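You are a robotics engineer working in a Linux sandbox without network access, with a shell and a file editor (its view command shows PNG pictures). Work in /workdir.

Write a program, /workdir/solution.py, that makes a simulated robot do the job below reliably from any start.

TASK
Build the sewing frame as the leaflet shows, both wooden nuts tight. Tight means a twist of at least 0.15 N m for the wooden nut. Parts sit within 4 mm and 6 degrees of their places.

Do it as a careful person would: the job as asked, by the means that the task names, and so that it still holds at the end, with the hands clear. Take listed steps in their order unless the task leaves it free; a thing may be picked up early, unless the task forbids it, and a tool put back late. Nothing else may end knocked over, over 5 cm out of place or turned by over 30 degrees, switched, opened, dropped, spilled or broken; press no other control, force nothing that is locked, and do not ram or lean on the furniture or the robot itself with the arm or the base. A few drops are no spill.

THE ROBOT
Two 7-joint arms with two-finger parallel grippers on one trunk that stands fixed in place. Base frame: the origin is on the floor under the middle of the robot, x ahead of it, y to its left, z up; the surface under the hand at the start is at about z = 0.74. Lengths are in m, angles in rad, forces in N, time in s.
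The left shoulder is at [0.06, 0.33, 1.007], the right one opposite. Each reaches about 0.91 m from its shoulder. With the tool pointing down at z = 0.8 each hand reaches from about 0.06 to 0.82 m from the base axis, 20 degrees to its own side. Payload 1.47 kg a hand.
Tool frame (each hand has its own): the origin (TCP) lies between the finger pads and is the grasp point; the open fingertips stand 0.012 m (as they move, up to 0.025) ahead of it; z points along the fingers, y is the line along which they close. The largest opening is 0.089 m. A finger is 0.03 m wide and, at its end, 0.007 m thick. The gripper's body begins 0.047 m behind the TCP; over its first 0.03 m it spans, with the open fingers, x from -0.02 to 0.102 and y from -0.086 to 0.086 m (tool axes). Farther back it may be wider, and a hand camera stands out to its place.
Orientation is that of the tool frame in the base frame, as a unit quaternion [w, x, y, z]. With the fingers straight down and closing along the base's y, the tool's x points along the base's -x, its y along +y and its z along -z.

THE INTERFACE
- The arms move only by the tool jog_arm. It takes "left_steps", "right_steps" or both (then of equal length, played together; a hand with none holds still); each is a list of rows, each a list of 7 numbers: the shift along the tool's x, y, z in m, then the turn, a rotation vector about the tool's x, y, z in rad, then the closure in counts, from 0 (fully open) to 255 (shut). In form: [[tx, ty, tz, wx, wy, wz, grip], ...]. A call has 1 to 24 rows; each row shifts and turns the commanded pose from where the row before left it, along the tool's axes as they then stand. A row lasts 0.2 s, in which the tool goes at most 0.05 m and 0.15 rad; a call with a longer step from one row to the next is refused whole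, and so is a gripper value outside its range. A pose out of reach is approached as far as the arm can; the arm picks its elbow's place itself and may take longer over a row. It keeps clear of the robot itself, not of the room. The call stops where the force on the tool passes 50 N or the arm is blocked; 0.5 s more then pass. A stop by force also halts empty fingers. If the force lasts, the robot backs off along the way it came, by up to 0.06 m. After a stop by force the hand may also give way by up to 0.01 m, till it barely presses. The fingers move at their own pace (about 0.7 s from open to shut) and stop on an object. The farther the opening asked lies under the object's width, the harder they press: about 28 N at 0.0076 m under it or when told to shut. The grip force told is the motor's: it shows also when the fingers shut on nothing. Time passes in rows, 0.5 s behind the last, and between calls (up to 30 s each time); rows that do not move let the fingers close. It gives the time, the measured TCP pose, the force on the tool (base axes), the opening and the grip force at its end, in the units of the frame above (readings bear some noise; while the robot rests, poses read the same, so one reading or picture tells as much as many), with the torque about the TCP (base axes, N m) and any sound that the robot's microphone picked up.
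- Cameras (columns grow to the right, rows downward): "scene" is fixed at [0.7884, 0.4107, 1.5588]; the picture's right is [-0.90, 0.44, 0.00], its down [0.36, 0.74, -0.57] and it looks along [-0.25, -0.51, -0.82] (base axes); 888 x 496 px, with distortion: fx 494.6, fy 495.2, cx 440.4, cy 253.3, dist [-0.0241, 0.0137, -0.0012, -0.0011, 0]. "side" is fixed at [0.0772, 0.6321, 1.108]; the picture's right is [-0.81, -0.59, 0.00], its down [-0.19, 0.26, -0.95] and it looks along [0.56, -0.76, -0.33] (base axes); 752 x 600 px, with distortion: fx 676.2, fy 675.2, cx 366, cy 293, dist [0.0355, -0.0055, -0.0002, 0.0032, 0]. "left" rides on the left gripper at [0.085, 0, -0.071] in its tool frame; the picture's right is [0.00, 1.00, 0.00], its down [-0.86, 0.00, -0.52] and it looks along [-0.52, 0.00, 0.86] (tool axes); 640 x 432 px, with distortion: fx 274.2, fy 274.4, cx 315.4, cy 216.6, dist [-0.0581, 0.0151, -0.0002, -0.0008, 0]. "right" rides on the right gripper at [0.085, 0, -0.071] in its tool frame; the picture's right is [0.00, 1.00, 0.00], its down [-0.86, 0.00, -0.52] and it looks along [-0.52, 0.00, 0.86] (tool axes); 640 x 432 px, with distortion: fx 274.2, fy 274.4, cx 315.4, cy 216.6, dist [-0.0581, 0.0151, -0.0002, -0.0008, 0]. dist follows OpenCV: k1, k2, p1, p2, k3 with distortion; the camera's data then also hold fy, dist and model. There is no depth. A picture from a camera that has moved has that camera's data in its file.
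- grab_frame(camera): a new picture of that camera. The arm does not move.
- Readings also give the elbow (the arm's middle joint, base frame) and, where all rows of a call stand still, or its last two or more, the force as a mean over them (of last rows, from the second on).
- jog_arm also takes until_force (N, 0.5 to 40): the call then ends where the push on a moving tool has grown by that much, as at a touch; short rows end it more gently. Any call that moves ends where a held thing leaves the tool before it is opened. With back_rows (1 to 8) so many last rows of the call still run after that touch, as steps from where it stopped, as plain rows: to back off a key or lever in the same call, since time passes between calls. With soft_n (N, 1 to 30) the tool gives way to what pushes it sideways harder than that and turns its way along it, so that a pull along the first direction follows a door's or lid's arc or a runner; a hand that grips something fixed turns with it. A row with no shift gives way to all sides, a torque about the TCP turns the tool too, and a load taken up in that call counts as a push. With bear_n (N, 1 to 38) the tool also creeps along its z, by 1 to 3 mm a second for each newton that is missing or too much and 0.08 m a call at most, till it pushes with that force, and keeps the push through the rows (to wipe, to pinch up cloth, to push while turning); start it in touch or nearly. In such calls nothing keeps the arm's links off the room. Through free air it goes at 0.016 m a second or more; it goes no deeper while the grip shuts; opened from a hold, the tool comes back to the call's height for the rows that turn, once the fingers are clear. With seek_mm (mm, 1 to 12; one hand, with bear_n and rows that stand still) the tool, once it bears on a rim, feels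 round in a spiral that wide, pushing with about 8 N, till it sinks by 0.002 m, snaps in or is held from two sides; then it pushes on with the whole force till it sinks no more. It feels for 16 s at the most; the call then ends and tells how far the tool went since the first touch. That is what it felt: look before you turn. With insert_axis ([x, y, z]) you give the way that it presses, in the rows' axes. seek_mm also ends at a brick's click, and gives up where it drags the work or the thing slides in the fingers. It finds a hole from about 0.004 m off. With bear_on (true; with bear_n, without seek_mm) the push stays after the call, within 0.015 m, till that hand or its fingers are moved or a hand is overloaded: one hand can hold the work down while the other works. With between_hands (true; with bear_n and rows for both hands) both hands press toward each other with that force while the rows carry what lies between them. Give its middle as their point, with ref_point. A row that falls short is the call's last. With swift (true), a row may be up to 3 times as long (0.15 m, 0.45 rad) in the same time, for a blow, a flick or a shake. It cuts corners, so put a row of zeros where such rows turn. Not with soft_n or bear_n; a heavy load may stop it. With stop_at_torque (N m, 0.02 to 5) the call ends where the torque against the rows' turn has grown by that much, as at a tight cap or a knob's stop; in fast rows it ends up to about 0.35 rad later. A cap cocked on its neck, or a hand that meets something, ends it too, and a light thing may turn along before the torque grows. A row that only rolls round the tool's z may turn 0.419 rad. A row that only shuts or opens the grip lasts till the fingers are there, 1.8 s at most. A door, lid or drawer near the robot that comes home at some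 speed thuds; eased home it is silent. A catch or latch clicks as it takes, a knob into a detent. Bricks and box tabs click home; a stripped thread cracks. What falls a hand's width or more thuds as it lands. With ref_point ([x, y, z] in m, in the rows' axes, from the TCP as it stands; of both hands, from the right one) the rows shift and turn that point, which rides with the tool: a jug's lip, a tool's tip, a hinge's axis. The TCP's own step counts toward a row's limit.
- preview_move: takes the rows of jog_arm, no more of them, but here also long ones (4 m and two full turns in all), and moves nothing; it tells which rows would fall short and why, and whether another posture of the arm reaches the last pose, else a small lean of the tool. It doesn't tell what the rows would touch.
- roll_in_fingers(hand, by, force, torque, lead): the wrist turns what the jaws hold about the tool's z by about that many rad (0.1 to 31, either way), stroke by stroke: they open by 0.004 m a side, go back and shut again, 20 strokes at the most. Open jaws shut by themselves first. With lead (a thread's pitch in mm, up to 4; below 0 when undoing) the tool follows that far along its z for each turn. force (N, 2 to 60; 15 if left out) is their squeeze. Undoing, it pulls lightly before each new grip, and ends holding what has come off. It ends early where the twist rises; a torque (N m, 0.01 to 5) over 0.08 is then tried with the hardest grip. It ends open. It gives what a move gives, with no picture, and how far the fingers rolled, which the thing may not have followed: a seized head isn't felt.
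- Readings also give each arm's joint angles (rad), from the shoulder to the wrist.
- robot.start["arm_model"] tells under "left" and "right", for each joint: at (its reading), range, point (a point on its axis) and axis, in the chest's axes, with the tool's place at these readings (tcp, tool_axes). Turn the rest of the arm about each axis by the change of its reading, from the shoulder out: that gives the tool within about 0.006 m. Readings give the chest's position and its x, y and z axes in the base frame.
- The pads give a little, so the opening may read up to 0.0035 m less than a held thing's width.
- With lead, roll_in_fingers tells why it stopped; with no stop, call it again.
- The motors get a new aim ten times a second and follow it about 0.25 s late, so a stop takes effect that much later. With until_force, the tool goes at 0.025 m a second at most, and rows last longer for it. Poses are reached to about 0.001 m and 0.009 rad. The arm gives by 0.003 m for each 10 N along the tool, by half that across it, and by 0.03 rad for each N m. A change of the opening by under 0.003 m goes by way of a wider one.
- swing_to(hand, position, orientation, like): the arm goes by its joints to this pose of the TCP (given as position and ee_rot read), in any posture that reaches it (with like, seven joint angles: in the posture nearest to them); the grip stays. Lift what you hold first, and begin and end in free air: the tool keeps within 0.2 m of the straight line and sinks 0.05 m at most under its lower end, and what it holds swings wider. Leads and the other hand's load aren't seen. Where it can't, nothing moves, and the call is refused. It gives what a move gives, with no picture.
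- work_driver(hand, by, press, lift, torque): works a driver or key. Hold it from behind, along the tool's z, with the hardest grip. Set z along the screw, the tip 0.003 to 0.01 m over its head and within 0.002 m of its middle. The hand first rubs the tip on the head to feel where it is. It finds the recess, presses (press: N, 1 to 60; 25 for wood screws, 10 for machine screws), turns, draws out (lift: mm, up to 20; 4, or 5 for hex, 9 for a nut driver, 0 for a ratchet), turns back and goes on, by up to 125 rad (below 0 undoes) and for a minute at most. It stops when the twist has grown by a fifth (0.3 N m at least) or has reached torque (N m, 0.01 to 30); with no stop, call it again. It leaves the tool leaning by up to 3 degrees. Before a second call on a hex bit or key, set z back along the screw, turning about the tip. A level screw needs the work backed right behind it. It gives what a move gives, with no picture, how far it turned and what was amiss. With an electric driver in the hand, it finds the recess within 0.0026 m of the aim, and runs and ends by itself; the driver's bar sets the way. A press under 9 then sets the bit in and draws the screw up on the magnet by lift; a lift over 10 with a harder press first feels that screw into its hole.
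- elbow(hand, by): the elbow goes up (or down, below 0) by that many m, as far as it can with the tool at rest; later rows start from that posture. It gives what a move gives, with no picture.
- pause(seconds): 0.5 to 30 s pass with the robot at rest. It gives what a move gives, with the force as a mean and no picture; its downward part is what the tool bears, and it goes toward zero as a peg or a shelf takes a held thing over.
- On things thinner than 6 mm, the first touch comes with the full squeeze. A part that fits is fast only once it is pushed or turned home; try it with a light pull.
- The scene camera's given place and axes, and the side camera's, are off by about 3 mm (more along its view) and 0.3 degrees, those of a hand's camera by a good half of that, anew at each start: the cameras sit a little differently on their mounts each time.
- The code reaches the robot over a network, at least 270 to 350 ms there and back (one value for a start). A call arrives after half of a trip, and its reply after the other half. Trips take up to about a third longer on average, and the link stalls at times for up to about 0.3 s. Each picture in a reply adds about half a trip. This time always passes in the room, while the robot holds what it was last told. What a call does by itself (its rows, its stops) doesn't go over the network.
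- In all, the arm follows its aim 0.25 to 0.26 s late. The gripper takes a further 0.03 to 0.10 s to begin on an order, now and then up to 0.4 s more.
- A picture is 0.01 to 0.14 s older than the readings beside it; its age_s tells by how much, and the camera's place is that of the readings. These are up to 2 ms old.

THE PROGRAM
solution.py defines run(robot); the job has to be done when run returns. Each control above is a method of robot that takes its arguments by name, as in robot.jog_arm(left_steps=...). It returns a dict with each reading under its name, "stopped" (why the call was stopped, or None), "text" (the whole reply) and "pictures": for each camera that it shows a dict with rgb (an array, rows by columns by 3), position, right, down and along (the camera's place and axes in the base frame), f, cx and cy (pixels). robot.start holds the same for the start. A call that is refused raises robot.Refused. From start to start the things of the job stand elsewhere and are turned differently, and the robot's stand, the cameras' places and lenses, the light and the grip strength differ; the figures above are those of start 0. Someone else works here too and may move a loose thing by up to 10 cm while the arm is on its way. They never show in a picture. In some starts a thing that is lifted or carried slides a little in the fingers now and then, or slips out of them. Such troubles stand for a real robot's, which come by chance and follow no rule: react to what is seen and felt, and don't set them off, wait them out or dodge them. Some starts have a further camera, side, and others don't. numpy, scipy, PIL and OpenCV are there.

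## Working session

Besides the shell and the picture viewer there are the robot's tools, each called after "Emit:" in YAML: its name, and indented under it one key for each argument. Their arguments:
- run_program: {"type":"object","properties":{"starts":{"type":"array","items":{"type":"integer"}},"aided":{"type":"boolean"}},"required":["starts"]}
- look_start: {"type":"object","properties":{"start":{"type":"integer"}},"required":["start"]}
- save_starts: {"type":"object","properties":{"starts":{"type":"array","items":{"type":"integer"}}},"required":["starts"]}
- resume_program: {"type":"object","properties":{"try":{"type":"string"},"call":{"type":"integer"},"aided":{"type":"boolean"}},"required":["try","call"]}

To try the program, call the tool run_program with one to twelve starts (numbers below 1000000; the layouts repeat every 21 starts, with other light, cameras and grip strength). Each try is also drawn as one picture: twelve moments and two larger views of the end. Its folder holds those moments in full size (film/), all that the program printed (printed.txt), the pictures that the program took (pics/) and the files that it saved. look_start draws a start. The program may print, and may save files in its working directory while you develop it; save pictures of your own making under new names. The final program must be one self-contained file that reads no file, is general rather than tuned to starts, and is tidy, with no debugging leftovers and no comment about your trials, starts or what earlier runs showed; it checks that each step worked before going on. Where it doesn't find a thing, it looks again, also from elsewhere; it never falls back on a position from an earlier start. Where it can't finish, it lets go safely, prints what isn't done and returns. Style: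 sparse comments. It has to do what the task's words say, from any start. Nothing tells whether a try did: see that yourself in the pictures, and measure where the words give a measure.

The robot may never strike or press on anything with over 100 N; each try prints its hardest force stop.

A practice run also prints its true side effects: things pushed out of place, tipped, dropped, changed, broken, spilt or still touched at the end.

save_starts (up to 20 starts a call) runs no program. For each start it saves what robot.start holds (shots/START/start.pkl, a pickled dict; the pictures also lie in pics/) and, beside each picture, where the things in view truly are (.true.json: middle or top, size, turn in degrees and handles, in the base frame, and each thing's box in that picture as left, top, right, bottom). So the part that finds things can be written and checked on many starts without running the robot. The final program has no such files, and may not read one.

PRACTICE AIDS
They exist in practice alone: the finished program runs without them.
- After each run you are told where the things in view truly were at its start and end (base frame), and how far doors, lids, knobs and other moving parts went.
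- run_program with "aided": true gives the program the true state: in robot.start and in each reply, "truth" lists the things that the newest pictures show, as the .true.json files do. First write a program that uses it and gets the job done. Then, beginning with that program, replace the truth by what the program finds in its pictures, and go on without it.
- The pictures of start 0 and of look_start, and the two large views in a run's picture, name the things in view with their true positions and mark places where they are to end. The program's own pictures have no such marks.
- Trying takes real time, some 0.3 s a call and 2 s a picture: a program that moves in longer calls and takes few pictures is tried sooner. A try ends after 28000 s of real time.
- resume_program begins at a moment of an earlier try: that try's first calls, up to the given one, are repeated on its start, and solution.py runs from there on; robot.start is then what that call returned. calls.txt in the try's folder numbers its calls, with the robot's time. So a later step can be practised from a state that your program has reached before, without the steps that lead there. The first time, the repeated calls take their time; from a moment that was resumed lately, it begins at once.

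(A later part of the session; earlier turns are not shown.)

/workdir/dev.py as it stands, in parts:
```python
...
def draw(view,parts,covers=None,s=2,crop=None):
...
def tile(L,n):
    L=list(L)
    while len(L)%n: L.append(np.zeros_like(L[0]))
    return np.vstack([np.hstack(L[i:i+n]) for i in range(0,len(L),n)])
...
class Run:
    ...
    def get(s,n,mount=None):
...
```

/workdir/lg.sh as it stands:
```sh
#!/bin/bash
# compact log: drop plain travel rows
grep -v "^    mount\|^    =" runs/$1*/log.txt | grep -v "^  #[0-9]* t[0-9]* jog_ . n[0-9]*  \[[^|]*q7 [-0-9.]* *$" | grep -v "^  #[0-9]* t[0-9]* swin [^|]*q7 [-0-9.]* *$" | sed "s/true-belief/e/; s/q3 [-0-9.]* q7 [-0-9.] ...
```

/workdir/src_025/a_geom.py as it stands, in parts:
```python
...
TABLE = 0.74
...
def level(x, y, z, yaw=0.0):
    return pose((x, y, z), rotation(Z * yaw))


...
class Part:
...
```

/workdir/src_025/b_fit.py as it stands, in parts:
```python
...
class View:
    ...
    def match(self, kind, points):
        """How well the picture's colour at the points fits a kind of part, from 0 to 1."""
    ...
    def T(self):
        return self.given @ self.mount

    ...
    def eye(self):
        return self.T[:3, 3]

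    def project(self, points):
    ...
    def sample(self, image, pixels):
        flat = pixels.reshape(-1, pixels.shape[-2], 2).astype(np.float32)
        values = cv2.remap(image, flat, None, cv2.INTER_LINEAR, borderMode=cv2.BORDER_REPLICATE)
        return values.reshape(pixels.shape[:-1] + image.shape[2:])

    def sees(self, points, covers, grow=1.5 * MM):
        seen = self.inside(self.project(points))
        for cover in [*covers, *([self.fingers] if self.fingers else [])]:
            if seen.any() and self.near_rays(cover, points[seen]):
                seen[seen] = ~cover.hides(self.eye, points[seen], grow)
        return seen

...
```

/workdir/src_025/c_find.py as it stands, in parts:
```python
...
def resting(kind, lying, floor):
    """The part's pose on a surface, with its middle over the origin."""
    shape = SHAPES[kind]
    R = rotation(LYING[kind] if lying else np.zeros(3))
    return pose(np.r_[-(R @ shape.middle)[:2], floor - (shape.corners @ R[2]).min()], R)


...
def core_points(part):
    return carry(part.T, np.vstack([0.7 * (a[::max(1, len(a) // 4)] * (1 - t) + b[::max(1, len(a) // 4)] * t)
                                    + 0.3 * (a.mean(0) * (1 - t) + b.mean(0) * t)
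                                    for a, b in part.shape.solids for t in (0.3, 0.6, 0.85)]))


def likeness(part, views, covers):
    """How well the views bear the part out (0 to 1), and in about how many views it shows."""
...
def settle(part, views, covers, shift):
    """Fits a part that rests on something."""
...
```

```bash
cd /workdir; awk '/^> clear_ahead/{f=1} f' runs/025_start33/log.txt | head -75 | cut -c1-220; ./lg.sh 023_start12 170 | grep -v "^    fit\|^    held\|pic[0-9]" | grep -v "^  #" | awk '/^> clear_ahead/{f=1} f' | head -30
```

```text
> clear_ahead  
> relay nut[835.2 -45.9 747.0] 
> drag nut[835.2 -45.9 747.0] 
  #228 t453 jog_ r n12  [832.4 -49.5 817.3] F[0.3, -0.3, -0.6] M[0.01, 0.0, 0.01] w0.0 q3 0.18 q7 -0.8 
  #229 t457 jog_ r n16 {'until_force': 3} [832.4 -48.8 779.4] F[-1.0, -0.2, -0.1] M[0.06, -0.03, 0.03] w0.0 q3 0.21 q7 -0.8 stopped in row 16 (right hand): the force on the tool changed by as much as was asked; the comma
  #230 t458 jog_ r n3 {'bear_n': 4, 'insert_axis': [-0.6442176872368599, -4.539256442910657e-17, 0.7648421872851882]} [823.6 -32.9 778.8] F[-0.1, -1.2, 3.8] M[-0.01, -0.04, -0.07] w0.0 q3 0.21 q7 -0.8 
  #231 t460 jog_ r n5  [821.6 -31.4 824.5] F[0.4, 0.0, -0.1] M[0.02, -0.03, 0.0] w0.0 q3 0.18 q7 -0.8 
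> study nut[824.9 -28.8 747.0] 
  #232 t462 jog_ r n6  [783.3 -124.6 850.3] F[0.1, 0.0, 0.6] M[-0.01, 0.04, 0.03] w0.0 q3 0.51 q7 -1.4 
  #233 t464 swin r n0  [784.7 -125.3 853.4] F[-0.4, 1.0, 0.0] M[-0.02, 0.01, 0.0] w0.0 q3 0.00 q7 -1.6 
  #234 pic41 right
  #235 t467 jog_ r n5  [767.6 -93.3 886.8] F[-0.2, 0.1, -0.1] M[0.01, -0.03, -0.03] w0.0 q3 -0.17 q7 -1.1 
  #236 t468 jog_ r n4  [754.1 -66.6 890.9] F[0.3, 0.5, -0.8] M[0.0, -0.02, -0.04] w0.0 q3 -0.40 q7 -0.6 
  #237 t470 swin r n0  [752.9 -65.9 891.4] F[-0.2, -0.1, 0.0] M[-0.01, 0.01, 0.0] w0.0 q3 0.01 q7 -0.3 
  #238 t472 jog_ r n5  [736.2 -33.8 896.5] F[0.1, 0.2, -0.6] M[0.0, 0.02, 0.03] w0.0 q3 -0.55 q7 0.4 
  #239 t474 swin r n0  [736.0 -33.7 896.6] F[-0.2, -0.1, 0.4] M[0.02, 0.0, 0.0] w0.0 q3 0.00 q7 0.9 
  #240 t477 jog_ r n5  [718.2 0.6 886.0] F[0.0, 0.2, 0.3] M[0.0, 0.0, 0.0] w0.0 q3 -0.27 q7 1.6 
  #241 t478 swin r n0  [718.3 0.0 887.2] F[-1.1, 0.0, 0.9] M[-0.01, -0.02, 0.02] w0.0 q3 -0.02 q7 1.6 
  #242 t480 jog_ r n4  [703.6 25.9 816.9] F[0.3, -0.3, 0.4] M[0.03, 0.03, -0.01] w0.0 q3 -0.13 q7 2.1 
  #243 pic42 right
  #244 t483 jog_ r n8  [571.0 -99.0 923.0] F[0.8, 0.3, -0.2] M[0.0, 0.01, -0.03] w0.0 q3 -0.02 q7 1.6 
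  #245 t485 jog_ r n7  [451.2 -208.8 1014.7] F[-0.5, 0.6, -0.2] M[0.03, -0.01, 0.03] w0.0 q3 -0.13 q7 0.7 heard: thud
  #246 t488 jog_ r n5  [364.9 -289.6 1083.3] F[-0.4, 0.3, 0.3] M[-0.03, 0.0, 0.01] w0.0 q3 -0.27 q7 0.4 
  #247 t490 swin r n0  [364.5 -287.8 1083.0] F[0.7, 0.0, -0.3] M[0.02, 0.0, 0.01] w0.0 q3 0.01 q7 0.2 
  #248 t491 jog_ r n2  [328.8 -320.3 1109.9] F[-0.3, 0.5, 0.5] M[0.04, 0.0, -0.01] w0.0 q3 -0.08 q7 0.1 
  #249 t496 jog_ l n16  [643.6 163.2 1147.1] F[0.9, 0.7, -0.1] M[0.0, -0.04, 0.0] w36.1 q3 -0.06 q7 -1.0 
  #250 t500 jog_ l n15  [781.1 95.8 816.0] F[0.6, 0.9, -0.4] M[0.03, 0.01, 0.01] w36.1 q3 0.17 q7 -2.0 
  #251 pic43 left
    fit 0.04 l0.01 v3 moved [0.5 -0.0 0.0] [0. 0. 0.] nut true-belief [-285.6 31.9 0.0] yaw -14.3 tilt 0/0.0
    fit 0.01 l0.00 v3 moved [0.0 0.1 -6.3] [ 0.6 -6.1 -0. ] nut true-belief [-285.1 31.8 6.3] yaw -14.3 tilt 0/6.1
    fit 0.11 l0.03 v3 moved [-0.4 0.1 0.0] [0. 0. 0.] nut true-belief [-244.9 39.6 -14.7] yaw 3.6 tilt 0/65.3
< study nut true-belief [-285.1 31.9 0.0] yaw -14.3 tilt 0/0.0 0.15
< TROUBLE drag the nut isn't where it was nut true-belief [-285.1 31.9 0.0] yaw -14.3 tilt 0/0.0
< TROUBLE relay the nut isn't where it was nut true-belief [-285.1 31.9 0.0] yaw -14.3 tilt 0/0.0
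< TROUBLE clear_ahead the nut isn't where it was 
> let_go  
  #252 t504 jog_ l n5  [780.4 96.4 865.8] F[-0.3, -0.7, -0.2] M[-0.01, -0.01, -0.02] w36.1 q3 0.16 q7 -1.9 
< let_go  
  #253 t508 jog_ l n12  [655.9 158.3 1144.8] F[0.4, -0.7, -0.5] M[0.03, 0.01, 0.0] w36.1 q3 -0.01 q7 -1.0 
  #254 t513 jog_ l n16  [328.2 320.5 1109.7] F[0.3, 0.6, -0.1] M[0.0, -0.02, 0.01] w36.1 q3 0.07 q7 -0.0 
> let_go  
  #255 t514 jog_ r n1  [329.1 -319.7 1109.9] F[1.1, 0.1, -0.4] M[0.02, -0.01, -0.01] w14.0 q3 -0.08 q7 0.1 
< let_go  
> resurvey  
  #256 t517 jog_ l n8  [445.4 207.7 1044.4] F[0.2, -0.9, 0.1] M[0.01, 0.01, 0.0] w36.1 q3 -0.01 q7 -0.5 
  #257 t519 jog_ l n4  [502.8 152.0 1012.1] F[-0.1, -0.1, 0.5] M[0.01, -0.02, -0.04] w36.1 q3 -0.08 q7 -1.0 
  #258 pic44 left
  #259 t521 jog_ l n3  [521.0 98.1 1009.8] F[-0.9, -0.6, -0.5] M[-0.03, 0.0, -0.01] w36.1 q3 0.13 q7 -0.4 
  #260 t522 jog_ l n4  [546.1 26.9 1011.1] F[0.2, 0.3, 0.1] M[0.02, 0.04, -0.03] w36.1 q3 0.34 q7 0.4 
  #261 t524 swin l n0  [546.3 25.8 1010.4] F[0.3, -0.2, 0.2] M[0.01, 0.04, 0.02] w36.1 q3 0.34 q7 0.5 
  #262 t526 jog_ l n7  [589.8 -100.4 1009.8] F[0.0, -0.8, 0.1] M[0.01, -0.03, -0.01] w36.1 q3 0.27 q7 1.4 
  #263 t528 swin l n0  [589.2 -99.8 1010.4] F[-0.3, 0.7, -0.5] M[0.02, 0.01, 0.05] w36.1 q3 -0.00 q7 1.3 
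  #264 pic45 left
  #265 t530 jog_ l n4  [642.2 -23.3 1009.5] F[-1.2, 0.5, 0.1] M[0.03, 0.0, 0.01] w36.1 q3 0.06 q7 0.8 
  #266 t532 jog_ l n4  [692.2 51.8 1011.0] F[0.3, 0.8, -0.1] M[-0.01, 0.02, 0.02] w36.1 q3 0.20 q7 0.2 
  #267 t534 jog_ l n5  [755.1 144.4 1010.1] F[-0.2, 0.0, 0.3] M[0.02, -0.06, 0.06] w36.1 q3 0.44 q7 -0.6 
  #268 t536 swin l n0  [757.1 147.0 1010.0] F[0.2, -0.3, 0.1] M[-0.02, 0.03, -0.02] w36.1 q3 0.02 q7 -0.8 
  #269 pic46 left
  #270 t541 jog_ l n16  [377.2 300.9 1099.0] F[0.1, -0.3, 0.0] M[-0.03, -0.01, -0.02] w36.1 q3 -0.03 q7 -0.0 
  #271 t542 jog_ l n2  [330.2 319.7 1107.7] F[-0.1, -0.3, -0.2] M[-0.02, -0.03, -0.03] w36.1 q3 -0.02 q7 0.0 
  #272 t544 jog_ r n8  [456.9 -266.7 1011.9] F[0.1, -0.3, 0.7] M[0.03, 0.02, -0.01] w14.0 q3 -0.05 q7 0.1 
  #273 pic47 right
  #274 t548 jog_ r n4  [519.2 -204.5 1018.2] F[-0.2, -0.8, -0.6] M[0.02, 0.01, 0.02] w14.0 q3 0.28 q7 0.6 
  #275 t549 swin r n0  [519.4 -204.6 1017.2] F[0.0, 0.6, 0.7] M[0.01, 0.03, 0.0] w14.0 q3 0.02 q7 0.7 
  #276 t552 jog_ r n9  [660.9 -61.6 1026.2] F[-0.7, 0.0, -0.5] M[0.01, 0.02, 0.0] w14.0 q3 0.13 q7 1.6 
  #277 pic48 right
  #278 t554 jog_ r n5  [684.0 -142.0 1023.4] F[-0.3, 1.1, -0.7] M[-0.03, -0.01, -0.01] w14.0 q3 0.21 q7 1.0 
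  #279 t556 swin r n0  [684.9 -141.5 1023.0] F[-0.3, -0.9, -0.1] M[0.0, -0.01, 0.02] w14.0 q3 0.03 q7 1.0 
  #280 t557 jog_ r n4  [705.8 -203.5 1018.7] F[-0.5, 0.0, 0.5] M[-0.03, 0.04, -0.01] w14.0 q3 0.10 q7 0.4 
  #281 t560 jog_ r n5  [731.3 -283.6 1013.8] F[1.1, 0.5, -0.3] M[0.01, -0.01, -0.03] w14.0 q3 0.24 q7 -0.4 
  #282 t561 swin r n0  [730.4 -284.9 1013.9] F[0.1, 0.5, -0.1] M[0.0, 0.02, -0.03] w14.0 q3 0.02 q7 -0.5 
  #283 t562 jog_ r n2  [741.9 -315.5 1012.3] F[0.4, -0.2, -0.2] M[-0.01, 0.01, -0.06] w14.0 q3 0.09 q7 -0.8 
  #284 pic49 right
< resurvey  
    = bed [712.1 -96.0 755.0] 0.64   true-belief [-1.1 0.0 0.0] yaw -0.1 tilt 0/0.0
> clear_ahead  
> relay nut[834.3 -45.4 747.0] 
> relay peg[819.9 -109.3 763.0] 
> take peg[819.9 -109.3 763.0] right cost 2.0 lean 20 w 16+14
< take peg e [0.2 -0.4 0.1] yaw -0.0 tilt 0/0.1 
> set_down peg[820.8 -109.6 811.9] 
< set_down peg e [-0.2 0.8 0.0] yaw -0.0 tilt 0/0.0 
< relay peg e [-0.2 0.8 0.0] yaw -0.0 tilt 0/0.0 
< relay nut e [0.7 -0.6 0.0] yaw 0.3 tilt 0/0.0 
< clear_ahead  
> clear_ahead  
> relay nut[834.3 -45.4 747.0] 
> take nut[834.3 -45.4 747.0] right cost 11.7 lean 30 w 39+14
< take nut e [-0.1 -0.2 -0.2] yaw 5.1 tilt 0/0.1 
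> set_down nut[835.1 -44.8 797.2] 
< set_down nut e [-0.2 0.8 0.0] yaw 5.0 tilt 0/0.0 
< relay nut e [-0.2 0.8 0.0] yaw 5.0 tilt 0/0.0 
< clear_ahead  
> clear_ahead  
< clear_ahead  
> check_tenon upright[613.0 176.7 828.0] 
< check_tenon upright e [-0.2 -0.8 0.0] yaw 2.3 tilt 0/0.0 
> take upright[613.2 176.8 828.0] right cost 1.6 lean 20 w 11+14
< take upright e [-0.9 -0.1 -0.1] yaw 2.4 tilt 0/0.1 
> put upright[613.9 176.1 878.1] right cost 1.6 lean 20 w 11+14
< insert upright e [-0.5 0.4 -0.5] yaw 0.0 tilt 0/0.1 True
< put upright e [-0.5 0.4 -0.5] yaw 0.0 tilt 0/0.1 
< inspect upright e [-0.0 -0.5 0.0] yaw -0.0 tilt 0/0.0 True
> check_tenon upright[573.7 231.4 828.0] 
< check_tenon upright e [0.5 -0.9 0.0] yaw 3.5 tilt 0/0.0 
```

```bash
cd /workdir; cat > t22.py <<'E'
from dev import *
r=Run('025_start33')
L=[cv2.resize(cv2.imread(r.files[n-1]),(480,324)) for n in (41,42)]
cv2.imwrite('v/a.png',tile(L,2))
E
python t22.py; awk '/^> hand_over upright/{f=1} f' runs/025_start33/log.txt | grep -v "^    " | head -75 | cut -c1-190
```

```text
> hand_over upright[698.9 236.8 804.3] right cost 4.5 lean 20 w 11+14
  #604 t1293 jog_ l n11  [689.3 98.3 862.6] F[0.9, -0.4, 0.5] M[0.02, -0.05, -0.03] w29.1 q3 0.40 q7 -0.4 
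  #605 t1296 jog_ l n10  [611.3 -59.5 908.2] F[0.2, 0.1, -0.7] M[-0.04, 0.0, 0.01] w29.1 q3 0.80 q7 -1.1 
  #606 t1297 elbo l n0 {'by': 0.2} [610.9 -59.9 907.9] F[-0.4, 0.2, 0.1] M[-0.03, 0.03, 0.0] w29.1 q3 0.23 q7 -1.3 
  #607 t1299 jog_ l n4  [580.0 -122.8 927.3] F[0.1, 0.7, -0.1] M[0.01, -0.03, 0.01] w28.7 q3 0.38 q7 -1.6 
  #608 t1303 jog_ r n12  [561.3 -177.3 989.4] F[-0.2, 0.8, 0.4] M[0.04, 0.0, -0.02] w25.2 q3 0.18 q7 0.2 
  #609 pic107 left
  #610 pic108 right
  #611 t1305 jog_ r n2  [565.1 -165.4 970.8] F[0.8, -0.2, -0.3] M[0.0, 0.03, -0.04] w25.2 q3 0.20 q7 0.2 
  #612 t1308 jog_ r n12 {'until_force': 4} [568.4 -156.4 955.9] F[1.7, -1.1, 1.8] M[0.02, -0.01, -0.04] w25.2 q3 0.21 q7 0.2 stopped in row 9 (right hand): the force on the tool changed by a
  #613 t1309 jog_ r n1  [568.0 -156.2 954.8] F[0.1, -0.6, -0.4] M[-0.02, -0.04, 0.0] w39.1 q3 0.21 q7 0.2 
  #614 t1311 jog_ r n3  [557.1 -184.3 1006.6] F[-0.6, 0.6, 0.2] M[0.02, 0.0, 0.0] w39.1 q3 0.17 q7 0.2 
< TROUBLE hand_over the hands didn't meet well upright true-belief [1.6 2.3 -3.0] yaw 0.5 tilt 38/38.0
> let_go  
< let_go  
  #615 t1314 jog_ r n11  [328.5 -318.4 1110.1] F[0.7, 0.2, 0.1] M[0.02, 0.04, 0.0] w39.1 q3 0.09 q7 -0.0 
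> let_go upright[566.4 -97.3 872.0] 
  #616 t1316 jog_ l n4  [579.7 -121.3 965.1] F[0.5, -0.1, -1.2] M[-0.03, 0.0, 0.0] w28.7 q3 0.39 q7 -1.6 
> set_down upright[567.1 -94.5 909.4] 
  #617 t1320 jog_ l n15  [604.9 163.0 801.1] F[0.2, 0.4, -0.3] M[-0.03, 0.0, 0.01] w28.7 q3 -0.07 q7 -1.5 
  #618 pic109 left
  #619 t1322 jog_ r n2  [314.0 -280.5 1085.4] F[0.7, 1.0, 0.3] M[0.02, -0.01, 0.03] w39.1 q3 0.24 q7 0.2 
  #620 t1324 swin r n0  [314.3 -281.8 1087.0] F[0.6, 0.2, -0.2] M[-0.01, 0.03, -0.01] w39.1 q3 0.01 q7 0.4 
  #621 t1325 jog_ r n2  [298.4 -244.6 1062.2] F[-0.3, 0.1, 0.2] M[0.0, -0.02, -0.02] w39.1 q3 0.20 q7 0.6 
  #622 t1327 jog_ r n3  [274.7 -187.3 1029.4] F[0.2, 0.2, 0.4] M[-0.01, 0.02, -0.03] w39.1 q3 0.50 q7 0.9 
  #623 t1329 swin r n0  [275.6 -187.5 1029.3] F[-0.4, 0.3, -0.9] M[-0.03, 0.01, -0.01] w39.1 q3 0.04 q7 1.3 
  #624 t1332 jog_ r n12  [315.9 10.8 853.1] F[0.5, 0.7, -0.6] M[-0.02, 0.03, -0.01] w39.1 q3 0.42 q7 2.1 
  #625 t1334 swin r n0  [316.1 11.1 854.7] F[-0.1, 0.7, -1.6] M[-0.03, 0.01, 0.06] w39.1 q3 -0.01 q7 2.0 
  #626 t1338 jog_ r n16  [479.1 297.3 849.2] F[0.0, 0.4, -0.1] M[-0.02, -0.03, -0.01] w39.1 q3 -0.09 q7 2.0 
  #627 pic110 right
  #628 t1340 jog_ l n1  [605.1 162.7 787.7] F[0.4, 0.1, 0.0] M[0.0, 0.0, 0.02] w28.7 q3 -0.05 q7 -1.5 
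  #629 t1344 jog_ l n24 {'until_force': 3} [604.9 163.5 769.3] F[0.5, 0.1, 0.4] M[0.03, 0.02, -0.01] w28.7 q3 -0.04 q7 -1.5 stopped in row 15 (left hand): the force on the tool changed by as
  #630 t1345 jog_ l n1  [605.2 164.5 769.3] F[-0.2, 1.2, -0.7] M[-0.02, 0.0, -0.01] w42.6 q3 -0.04 q7 -1.5 
  #631 t1347 jog_ l n5  [604.5 163.1 818.5] F[0.0, 0.4, 0.2] M[0.0, -0.02, -0.01] w42.6 q3 -0.05 q7 -1.5 
< set_down upright true-belief [2.7 1.0 0.2] yaw -0.1 tilt 89/90.0 
< let_go upright true-belief [2.7 1.0 0.2] yaw -0.1 tilt 89/90.0 
  #632 t1351 jog_ l n15  [474.6 237.0 1108.3] F[-1.0, 0.0, -0.9] M[-0.02, 0.0, -0.01] w42.6 q3 -0.08 q7 -0.6 
  #633 t1354 jog_ l n8  [329.9 319.4 1110.1] F[-0.2, 0.3, 0.5] M[-0.03, -0.02, -0.01] w42.6 q3 -0.04 q7 0.1 
> resurvey  
< EXCEPTION resurvey Traceback (most recent call last):
  File "solution.py", line 2003, in f
  File "solution.py", line 1359, in resurvey
  File "solution.py", line 1412, in track
  File "solution.py", line 2016, in fit
  File "solution.py", line 405, in fit
  File "solution.py", line 386, in snap
ValueError: zero-size array to reduction operation maximum which has no identity

> let_go  
< let_go  
> let_go  
  #634 t1373 jog_ r n5  [478.5 297.5 899.6] F[-0.2, -0.7, -0.3] M[0.02, 0.03, -0.05] w39.1 q3 -0.08 q7 1.9 
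< let_go  
> resurvey  
< EXCEPTION resurvey Traceback (most recent call last):
  File "solution.py", line 2003, in f
  File "solution.py", line 1359, in resurvey
  File "solution.py", line 1412, in track
  File "solution.py", line 2016, in fit
  File "solution.py", line 405, in fit
  File "solution.py", line 386, in snap
ValueError: zero-size array to reduction operation maximum which has no identity

> let_go  
< let_go  
> let_go  
  #635 t1390 jog_ r n5  [479.6 298.0 942.8] F[0.8, 0.1, 0.3] M[0.0, -0.01, -0.03] w39.1 q3 -0.06 q7 1.8 
< let_go  
> resurvey  
  #636 t1404 jog_ r n16  [491.3 112.5 970.4] F[0.0, -0.1, -0.6] M[-0.01, -0.05, -0.05] w39.1 q3 -0.15 q7 2.1 
  #637 t1408 jog_ r n9  [522.0 -73.9 1011.4] F[0.5, 0.2, -0.7] M[0.0, -0.01, 0.01] w39.1 q3 -0.21 q7 1.6 
```

View /workdir/v/a.png

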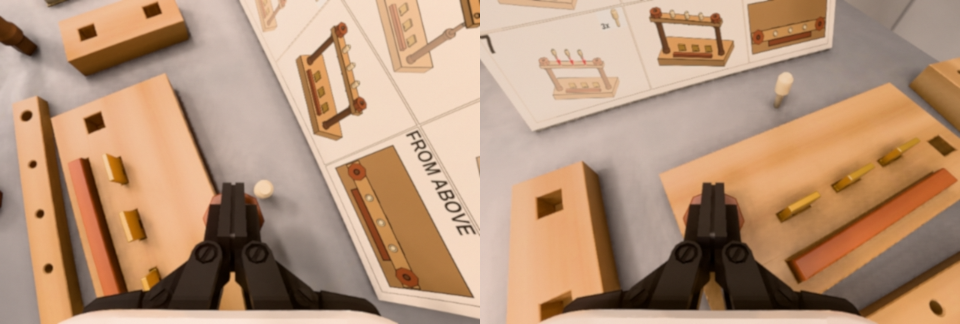

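```bash
cd /workdir; for s in 22 24 28; do echo == $s; ./lg.sh 025_start$s 150 | grep -v "^    fit\|^    held\|pic[0-9]" | grep -v "^  #" | awk '/^DROP /{n++} {a[NR]=$0; if(/^DROP /) l=NR} END{for(i=l;i<=NR&&i<l+26;i++) print a[i]}' | grep -v "^> resurvey\|^< resurvey"; done
```

```text
== 22
DROP peg [637.6 -241.5 989.1]
< TROUBLE put the peg was dropped on purpose peg e [11.8 103.4 -40.6] yaw 0.2 tilt 1/0.3
> let_go peg[655.2 -363.4 811.6] 
< let_go peg e [11.8 103.4 -40.6] yaw 0.2 tilt 1/0.3 
> study peg[666.7 -260.1 772.0] 
< study peg e [0.1 0.4 0.3] yaw -0.0 tilt 1/1.5 0.74
> take peg[666.9 -260.4 770.7] right cost 1.3 lean 10 w 16+14
< take peg e [0.9 0.9 -0.4] yaw 0.2 tilt 1/1.5 
> put peg[666.1 -260.9 821.4] right cost 1.3 lean 10 w 16+14
< insert peg e [0.6 0.7 0.0] yaw -0.3 tilt 1/0.4 True
< put peg e [0.6 0.7 0.0] yaw -0.3 tilt 1/0.4 
< inspect peg e [0.9 0.4 0.0] yaw -0.4 tilt 0/0.0 True
> take peg[511.3 -245.8 763.0] right cost 3.1 lean -30 w 16+14
< take peg e [-0.4 0.7 -0.4] yaw 0.2 tilt 0/0.1 
> put peg[512.4 -245.7 813.4] right cost 3.1 lean -30 w 16+14
< insert peg e [-0.7 0.8 -0.1] yaw 0.5 tilt 0/0.1 True
< put peg e [-0.7 0.8 -0.1] yaw 0.5 tilt 0/0.1 
< inspect peg e [-0.0 1.1 0.0] yaw -0.4 tilt 0/0.0 True
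> study peg[613.3 254.8 762.1] 
< study peg e [7.3 -319.0 138.5] yaw 0.5 tilt 0/107.6 0.15
> study peg[555.3 260.5 761.1] 
< study peg e [61.5 -335.2 145.3] yaw -0.4 tilt 0/102.9 0.29
== 24
DROP strip [652.4 -131.7 801.6]
< TROUBLE put the strip was dropped on purpose strip e [106.5 5.1 -40.8] yaw -0.4 tilt 60/0.1
> let_go strip[530.5 -137.1 800.8] 
< let_go strip e [106.5 5.1 -40.8] yaw -0.4 tilt 60/0.1 
> study strip[638.3 -132.9 759.1] 
< study strip e [1.6 2.0 -9.7] yaw -0.0 tilt 60/22.0 0.67
> take strip[635.4 -134.0 769.7] right cost 1.1 lean -20 w 14+14
< TROUBLE take the strip isn't where it was strip e [1.6 2.0 -9.7] yaw -0.0 tilt 60/22.0
> study strip[632.7 -133.2 751.0] 
< study strip e [-1.2 0.8 -5.2] yaw 0.4 tilt 60/73.4 0.81
> relay strip[638.2 -132.8 765.2] 
> drag strip[638.2 -132.8 765.2] 
< drag strip e [-1.2 0.8 -5.2] yaw 0.4 tilt 60/73.4 False
> relay crossbar[613.2 -110.8 748.0] 
> drag crossbar[613.2 -110.8 748.0] 
< drag crossbar e [-0.2 0.8 0.0] yaw 0.1 tilt 0/0.0 False
< TROUBLE relay no hand can take the crossbar crossbar e [-0.2 0.8 0.0] yaw 0.1 tilt 0/0.0
< TROUBLE relay no hand can take the crossbar strip e [-1.2 0.8 -5.2] yaw 0.4 tilt 60/73.4
> study strip[637.7 -132.9 765.2] 
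< study strip e [-1.0 0.6 -4.0] yaw 0.3 tilt 60/73.4 0.81
== 28
DROP peg [586.0 -65.3 940.4]
< TROUBLE put the peg was dropped on purpose peg e [79.3 8.2 -36.9] yaw 0.2 tilt 90/0.2
> let_go peg[539.7 -45.2 814.9] 
< let_go peg e [79.3 8.2 -36.9] yaw 0.2 tilt 90/0.2 
> study peg[728.7 -197.1 763.0] 
< study peg e [0.1 0.1 0.0] yaw -0.0 tilt 0/0.0 0.63
> take peg[728.9 -197.1 763.0] right cost 2.8 lean 0 w 16+14
< take peg e [1.0 -0.3 -0.3] yaw 0.1 tilt 0/0.0 
> put peg[729.0 -196.7 815.3] right cost 2.8 lean 0 w 16+14
< insert peg e [1.0 1.0 -0.1] yaw 0.5 tilt 0/0.2 True
< put peg e [1.0 1.0 -0.1] yaw 0.5 tilt 0/0.2 
< inspect peg e [0.3 0.9 0.0] yaw -0.3 tilt 0/0.0 True
> study peg[618.7 -37.3 779.0] 
< study peg e [0.7 0.3 -1.3] yaw -0.1 tilt 90/92.2 0.71
> relay peg[618.3 -37.3 779.3] 
> drag peg[618.3 -37.3 779.3] 
< drag peg e [0.7 0.3 -1.3] yaw -0.1 tilt 90/92.2 False
< TROUBLE relay no hand can take the peg peg e [0.7 0.3 -1.3] yaw -0.1 tilt 90/92.2
> study peg[618.8 -37.1 779.3] 
< study peg e [0.5 0.4 -1.4] yaw -0.1 tilt 90/91.7 0.64
> relay peg[618.5 -37.4 779.4] 
> drag peg[618.5 -37.4 779.4] 
```

```bash
cd /workdir; for d in runs/01[89]_* runs/02[0-5]_*; do f=$d/log.txt; [ -f $f ] || continue; grep -n "slipped out" $f | grep "TROUBLE" | awk -F: '{print $1}' | while read n; do prev=$(head -n $n $f | grep -n "^  #" | tail -2 | sed 's/F\[.*w/w/; s/q3.*q7 [-0-9.]*//' | cut -d: -f2- | cut -c1-110 | tr '\n' '|'); l=$(sed -n ${n}p $f | cut -c1-100); echo "$(basename $d) $l :: $prev"; done | awk '!s[substr($0,index($0,"::"))]++'; done | cut -c1-330
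```

```text
019_start4 < TROUBLE put the strip slipped out strip true-belief [-2.8 4.2 -57.7] yaw -1.9 tilt 0/0.2 ::   #34 t96 jog_ l n5  [447.4 28.3 829.7] w14.2  |  #35 t97 jog_ l n6  [455.9 23.1 836.9] w the measured one|
019_start4 < TROUBLE set_down the nut slipped out nut true-belief [12.8 17.1 -33.0] yaw 5.6 tilt 1/0.2 ::   #248 t690 jog_ l n5  [733.3 73.2 819.5] w38.9  |  #249 t696 jog_ l n22  [438.8 -82.2 803.0] w0.0  |
020_start20 < TROUBLE put the crossbar slipped out crossbar true-belief [-57.8 37.3 -212.4] yaw -1.5 tilt 90/0.3 ::   #155 t353 jog_ l n5  [394.1 -17.9 817.6] w30.1  |  #156 t356 jog_ l n10  [482.8 -55.9 988.5] w the measured one|
020_start3 < TROUBLE put the strip slipped out strip true-belief [-107.8 -4.6 -62.2] yaw -0.3 tilt 0/0.0 ::   #34 t90 jog_ r n5  [530.4 -136.1 828.7] w14.1  |  #35 t92 jog_ r n6  [654.8 -130.0 841.7] w the measured one|
020_start3 < TROUBLE take the key slipped out key true-belief [-2.6 -2.5 -46.3] yaw -9.9 tilt 58/0.0 ::   #107 t241 jog_ r n1  [576.1 -337.1 804.7] w5.0  |  #108 t243 jog_ r n5  [576.6 -336.3 854.0] w0.1  |
020_start3 < TROUBLE set_down the nut slipped out nut true-belief [20.8 56.8 -50.7] yaw 17.9 tilt 180/0.1 ::   #359 t981 jog_ l n5  [570.0 181.2 817.7] w35.2  |  #360 t982 jog_ l n2  [570.3 181.2 817.4] w the measured one|
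021_start3 < TROUBLE take the nut slipped out nut true-belief [-12.0 -19.8 -50.5] yaw -3.6 tilt 0/0.1 ::   #183 t525 jog_ r n1  [556.9 198.8 771.3] w38.2  |  #184 t528 jog_ r n5  [556.0 198.3 821.8] w the measured one|
022_start3 < TROUBLE put the peg slipped out peg true-belief [16.5 -35.2 -64.7] yaw 0.4 tilt 0/0.5 ::   #440 t1150 jog_ r n5  [552.9 -259.5 846.1] w15.8  |  #441 t1154 jog_ r n15  [675.7 -98.0 1001.1] w the measured one|
023_start15 < TROUBLE take the key slipped out key true-belief [1.0 -1.4 -50.6] yaw 1.0 tilt 6/0.0 ::   #99 t181 jog_ r n1  [329.6 -250.6 804.8] w4.9  |  #100 t183 jog_ r n5  [329.7 -249.9 855.4] w0.0  |
023_start17 < TROUBLE put the upright slipped out upright true-belief [49.6 64.5 -102.5] yaw -4.3 tilt 0/0.2 ::   #125 t238 jog_ l n5  [643.0 88.7 958.8] w11.3  |  #126 t240 jog_ l n6  [552.3 -34.9 1011.8] w the measured one|
023_start25 < TROUBLE put the nut slipped out nut true-belief [-133.1 26.0 -42.1] yaw -3.2 tilt 0/6.2 ::   #328 t802 jog_ l n5  [733.3 71.6 819.2] w37.8  |  #329 t805 jog_ l n8  [725.4 44.9 979.0] w the measured one|
023_start3 < TROUBLE insert the strip slipped out strip true-belief [-1.5 -2.0 -41.9] yaw -0.3 tilt 55/0.1 ::   #48 pic10 right|  #49 t104 jog_ r n1  [670.8 -127.5 844.4] w the measured one|
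025_start26 < TROUBLE put the peg slipped out peg true-belief [-38.8 -21.5 -62.4] yaw 0.4 tilt 0/1.0 ::   #435 t1128 jog_ r n5  [800.4 -233.9 849.2] w15.7  |  #436 t1131 jog_ r n12  [667.1 -128.7 999.8] w the measured one|
025_start30 < TROUBLE put the nut slipped out nut true-belief [29.4 -1.7 -261.6] yaw 19.3 tilt 0/0.5 ::   #438 t1041 jog_ l n5  [644.7 74.2 817.1] w40.2  |  #439 t1043 jog_ l n14  [617.2 75.7 1028.7] w the measured one|
025_start35 < TROUBLE take the strip slipped out strip true-belief [-2.3 2.6 -51.2] yaw -6.7 tilt 0/0.2 ::   #43 pic8 left|  #44 t93 jog_ l n5  [477.2 -41.8 832.3] w the measured one|
```

```bash
cd /workdir; export OMP_NUM_THREADS=1 OPENBLAS_NUM_THREADS=1; cat > t22.py <<'E'
from dev import *
r=Run('025_start22')
e=[e for e in r.ev if e['tag']=='resurvey'][-1]
print([ (t['centre'],t['tilt'],t['yaw']) for t in r.ev[-1]['truth'] if 'peg' in t['name'] and 'block' not in t['name']])
print([(p.kind,(p.middle*1000).round()) for p in r.parts(e) if p.kind in('bed','peg block','upright')])
P=np.array([0.606,-0.216,0.748]); L=[]
for n in range(e['pics']-5,e['pics']+1):
    v,parts=r.get(n)
    print(n,v.eye.round(2),v.project(P).round(),v.sees(P[None],parts))
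    L.append(draw(v,[],parts,3,(P,90)))
cv2.imwrite('v/a.png',tile(L,6))
E
python t22.py; grep -c "^> search" runs/025_start22/log.txt
```

```text
[([0.617, -0.068, 0.903], 0, 180.0), ([0.606, -0.216, 0.748], 90, 78.0), ([0.612, -0.124, 0.903], 0, 42.0)]
[('bed', array([639., -71., 755.])), ('peg block', array([ 585., -291.,  757.])), ('upright', array([ 607., -184.,  836.])), ('upright', array([629.,  45., 836.]))]
186 [0.42 0.05 1.11] [533. 155.] [False]
187 [ 0.65 -0.05  1.13] [437. 111.] [False]
188 [0.71 0.22 1.1 ] [497.  42.] [False]
189 [ 0.43 -0.28  1.12] [353. 103.] [ True]
190 [ 0.71 -0.07  1.13] [379. 212.] [False]
191 [ 0.69 -0.28  1.12] [240. 264.] [ True]
2
```

View /workdir/v/a.png

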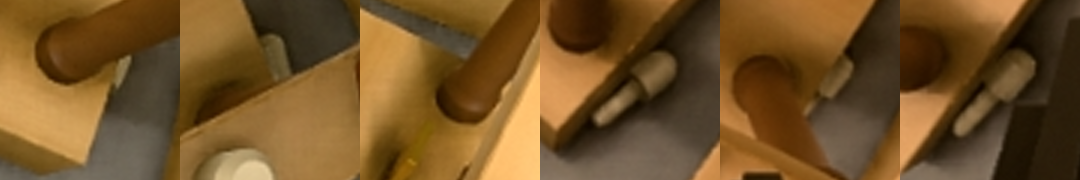

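```bash
cd /workdir; export OMP_NUM_THREADS=1 OPENBLAS_NUM_THREADS=1; cat > t22.py <<'E'
from dev import *
r=Run('025_start22')
e=[e for e in r.ev if e['tag']=='resurvey'][-1]
V=[r.get(n)[0] for n in range(e['pics']-5,e['pics']+1)]; known=[p for p in r.parts(e) if p.seat or p.kind!='peg']
for yaw in np.radians([168,-12]):
    p=Part('peg',level(.606,-.216,0,yaw)@resting('peg',True,TABLE)); settle(p,V,known,0.005); print(likeness(p,V,known),p.middle)
    pts=core_points(p)
    for v in V:
        s=v.sees(pts,known)
        if s.any():
            t=v.sample(v.tones,v.project(pts[s])); print('  ',s.mean().round(2),np.percentile(t,[20,50,80],axis=0).T.round(2).tolist(),v.match('peg',pts[s]).mean().round(2))
for v in V[3::2]:
    for q in ([.65,-.235,.74],[.57,-.215,.74],[.6,-.235,.74],[.56,-.1,.74]): print(v.sample(v.tones,v.project(np.array([q]))).round(2),end=' ')
    print()
E
python t22.py; cat t6.py | head -40
```

```text
(np.float64(0.25648130493106436), np.float64(2.5208333333333335)) [ 0.60629444 -0.21759611  0.75345778]
   0.04 [[0.12, 0.12, 0.12], [0.32, 0.33, 0.33], [-0.44, -0.43, -0.43]] 0.21
   0.35 [[0.12, 0.13, 0.15], [0.42, 0.48, 0.52], [-0.75, -0.64, -0.6]] 0.0
   0.88 [[0.1, 0.11, 0.18], [0.3, 0.35, 0.66], [-0.98, -0.56, -0.3]] 0.26
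   0.46 [[0.12, 0.13, 0.16], [0.38, 0.42, 0.52], [-0.9, -0.81, -0.68]] 0.0
   0.79 [[0.08, 0.09, 0.15], [0.27, 0.33, 0.52], [-1.09, -0.72, -0.54]] 0.02
(np.float64(0.4059744283112702), np.float64(2.479166666666667)) [ 0.60591798 -0.21718092  0.75025844]
   0.25 [[0.13, 0.14, 0.17], [0.45, 0.49, 0.61], [-0.79, -0.63, -0.55]] 0.0
   1.0 [[0.09, 0.1, 0.12], [0.26, 0.32, 0.4], [-0.59, -0.45, -0.28]] 0.32
   0.29 [[0.12, 0.15, 0.18], [0.37, 0.49, 0.65], [-0.93, -0.78, -0.67]] 0.0
   0.94 [[0.06, 0.08, 0.11], [0.19, 0.32, 0.45], [-0.9, -0.72, -0.48]] 0.07
[[ 0.06  0.09 -0.55]] [[ 0.05  0.1  -0.63]] [[ 0.02  0.03 -0.44]] [[ 0.01  0.02 -0.2 ]] 
[[ 0.13  0.52 -1.43]] [[ 0.05  0.07 -0.93]] [[ 0.18  0.69 -1.75]] [[ 0.41  0.35 -0.37]] 
from dev import *
import sys,time
for i in map(int,sys.argv[1:]):
    log=pickle.load(open(SURVEYS[i],'rb')); V,M=log_views(log); TP=true_parts(merge_truth(log))
    V=[v for v in V if v.hand in HANDS]
    known=[]; area=np.array([[.25,-.3],[.9,.2]]); t0=time.time()
    print('---',i,end=' ')
    for kind,n,fl in (('bed',1,0),('peg block',1,0),('leaflet',1,0),('upright block',1,0),('crossbar',1,0),('upright',2,0),('strip',1,0),('book',1,0),('nut',2,0),('key',3,.018),('peg',3,0)):
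        rests=[(False,TABLE+fl)]+([(True,TABLE+.006)] if kind in LYING else [])
        F=[find_leaflet(V,known,known[0])] if kind=='leaflet' else find(kind,n,[v for v in V if v.hand=='left' or kind!='bed'],known,area,rests)
        out=[]
        for p in F:
            d=min([np.linalg.norm((p.middle-q.middle)) for q in TP if q.kind==kind]+[.999])
            out.append('%s%.2f(%d)'%('' if d<.0035 or kind=='leaflet' else '*',p.merit,d*1000))
            if kind!='leaflet' and (lean_of(p.T)>.02): out[-1]+=' lean%.0f'%np.degrees(lean_of(p.T))
        if any(o[0]=='*' or 'lean' in o for o in out) or len(out)<n or F[n-1].merit<.55: print(kind,*out,end=' | ')
        known+=F
        if kind in('bed','crossbar'): calibrate([p for p in known if p.kind!='leaflet'],V,known)
        if kind=='bed': area=known[0].middle[:2]+np.array([[-.28,-.39],[.28,.42]])
    print(round(time.time()-t0))
    pickle.dump([(p.kind,p.T) for p in known],open(f'v/found{i}.pkl','wb'))
```

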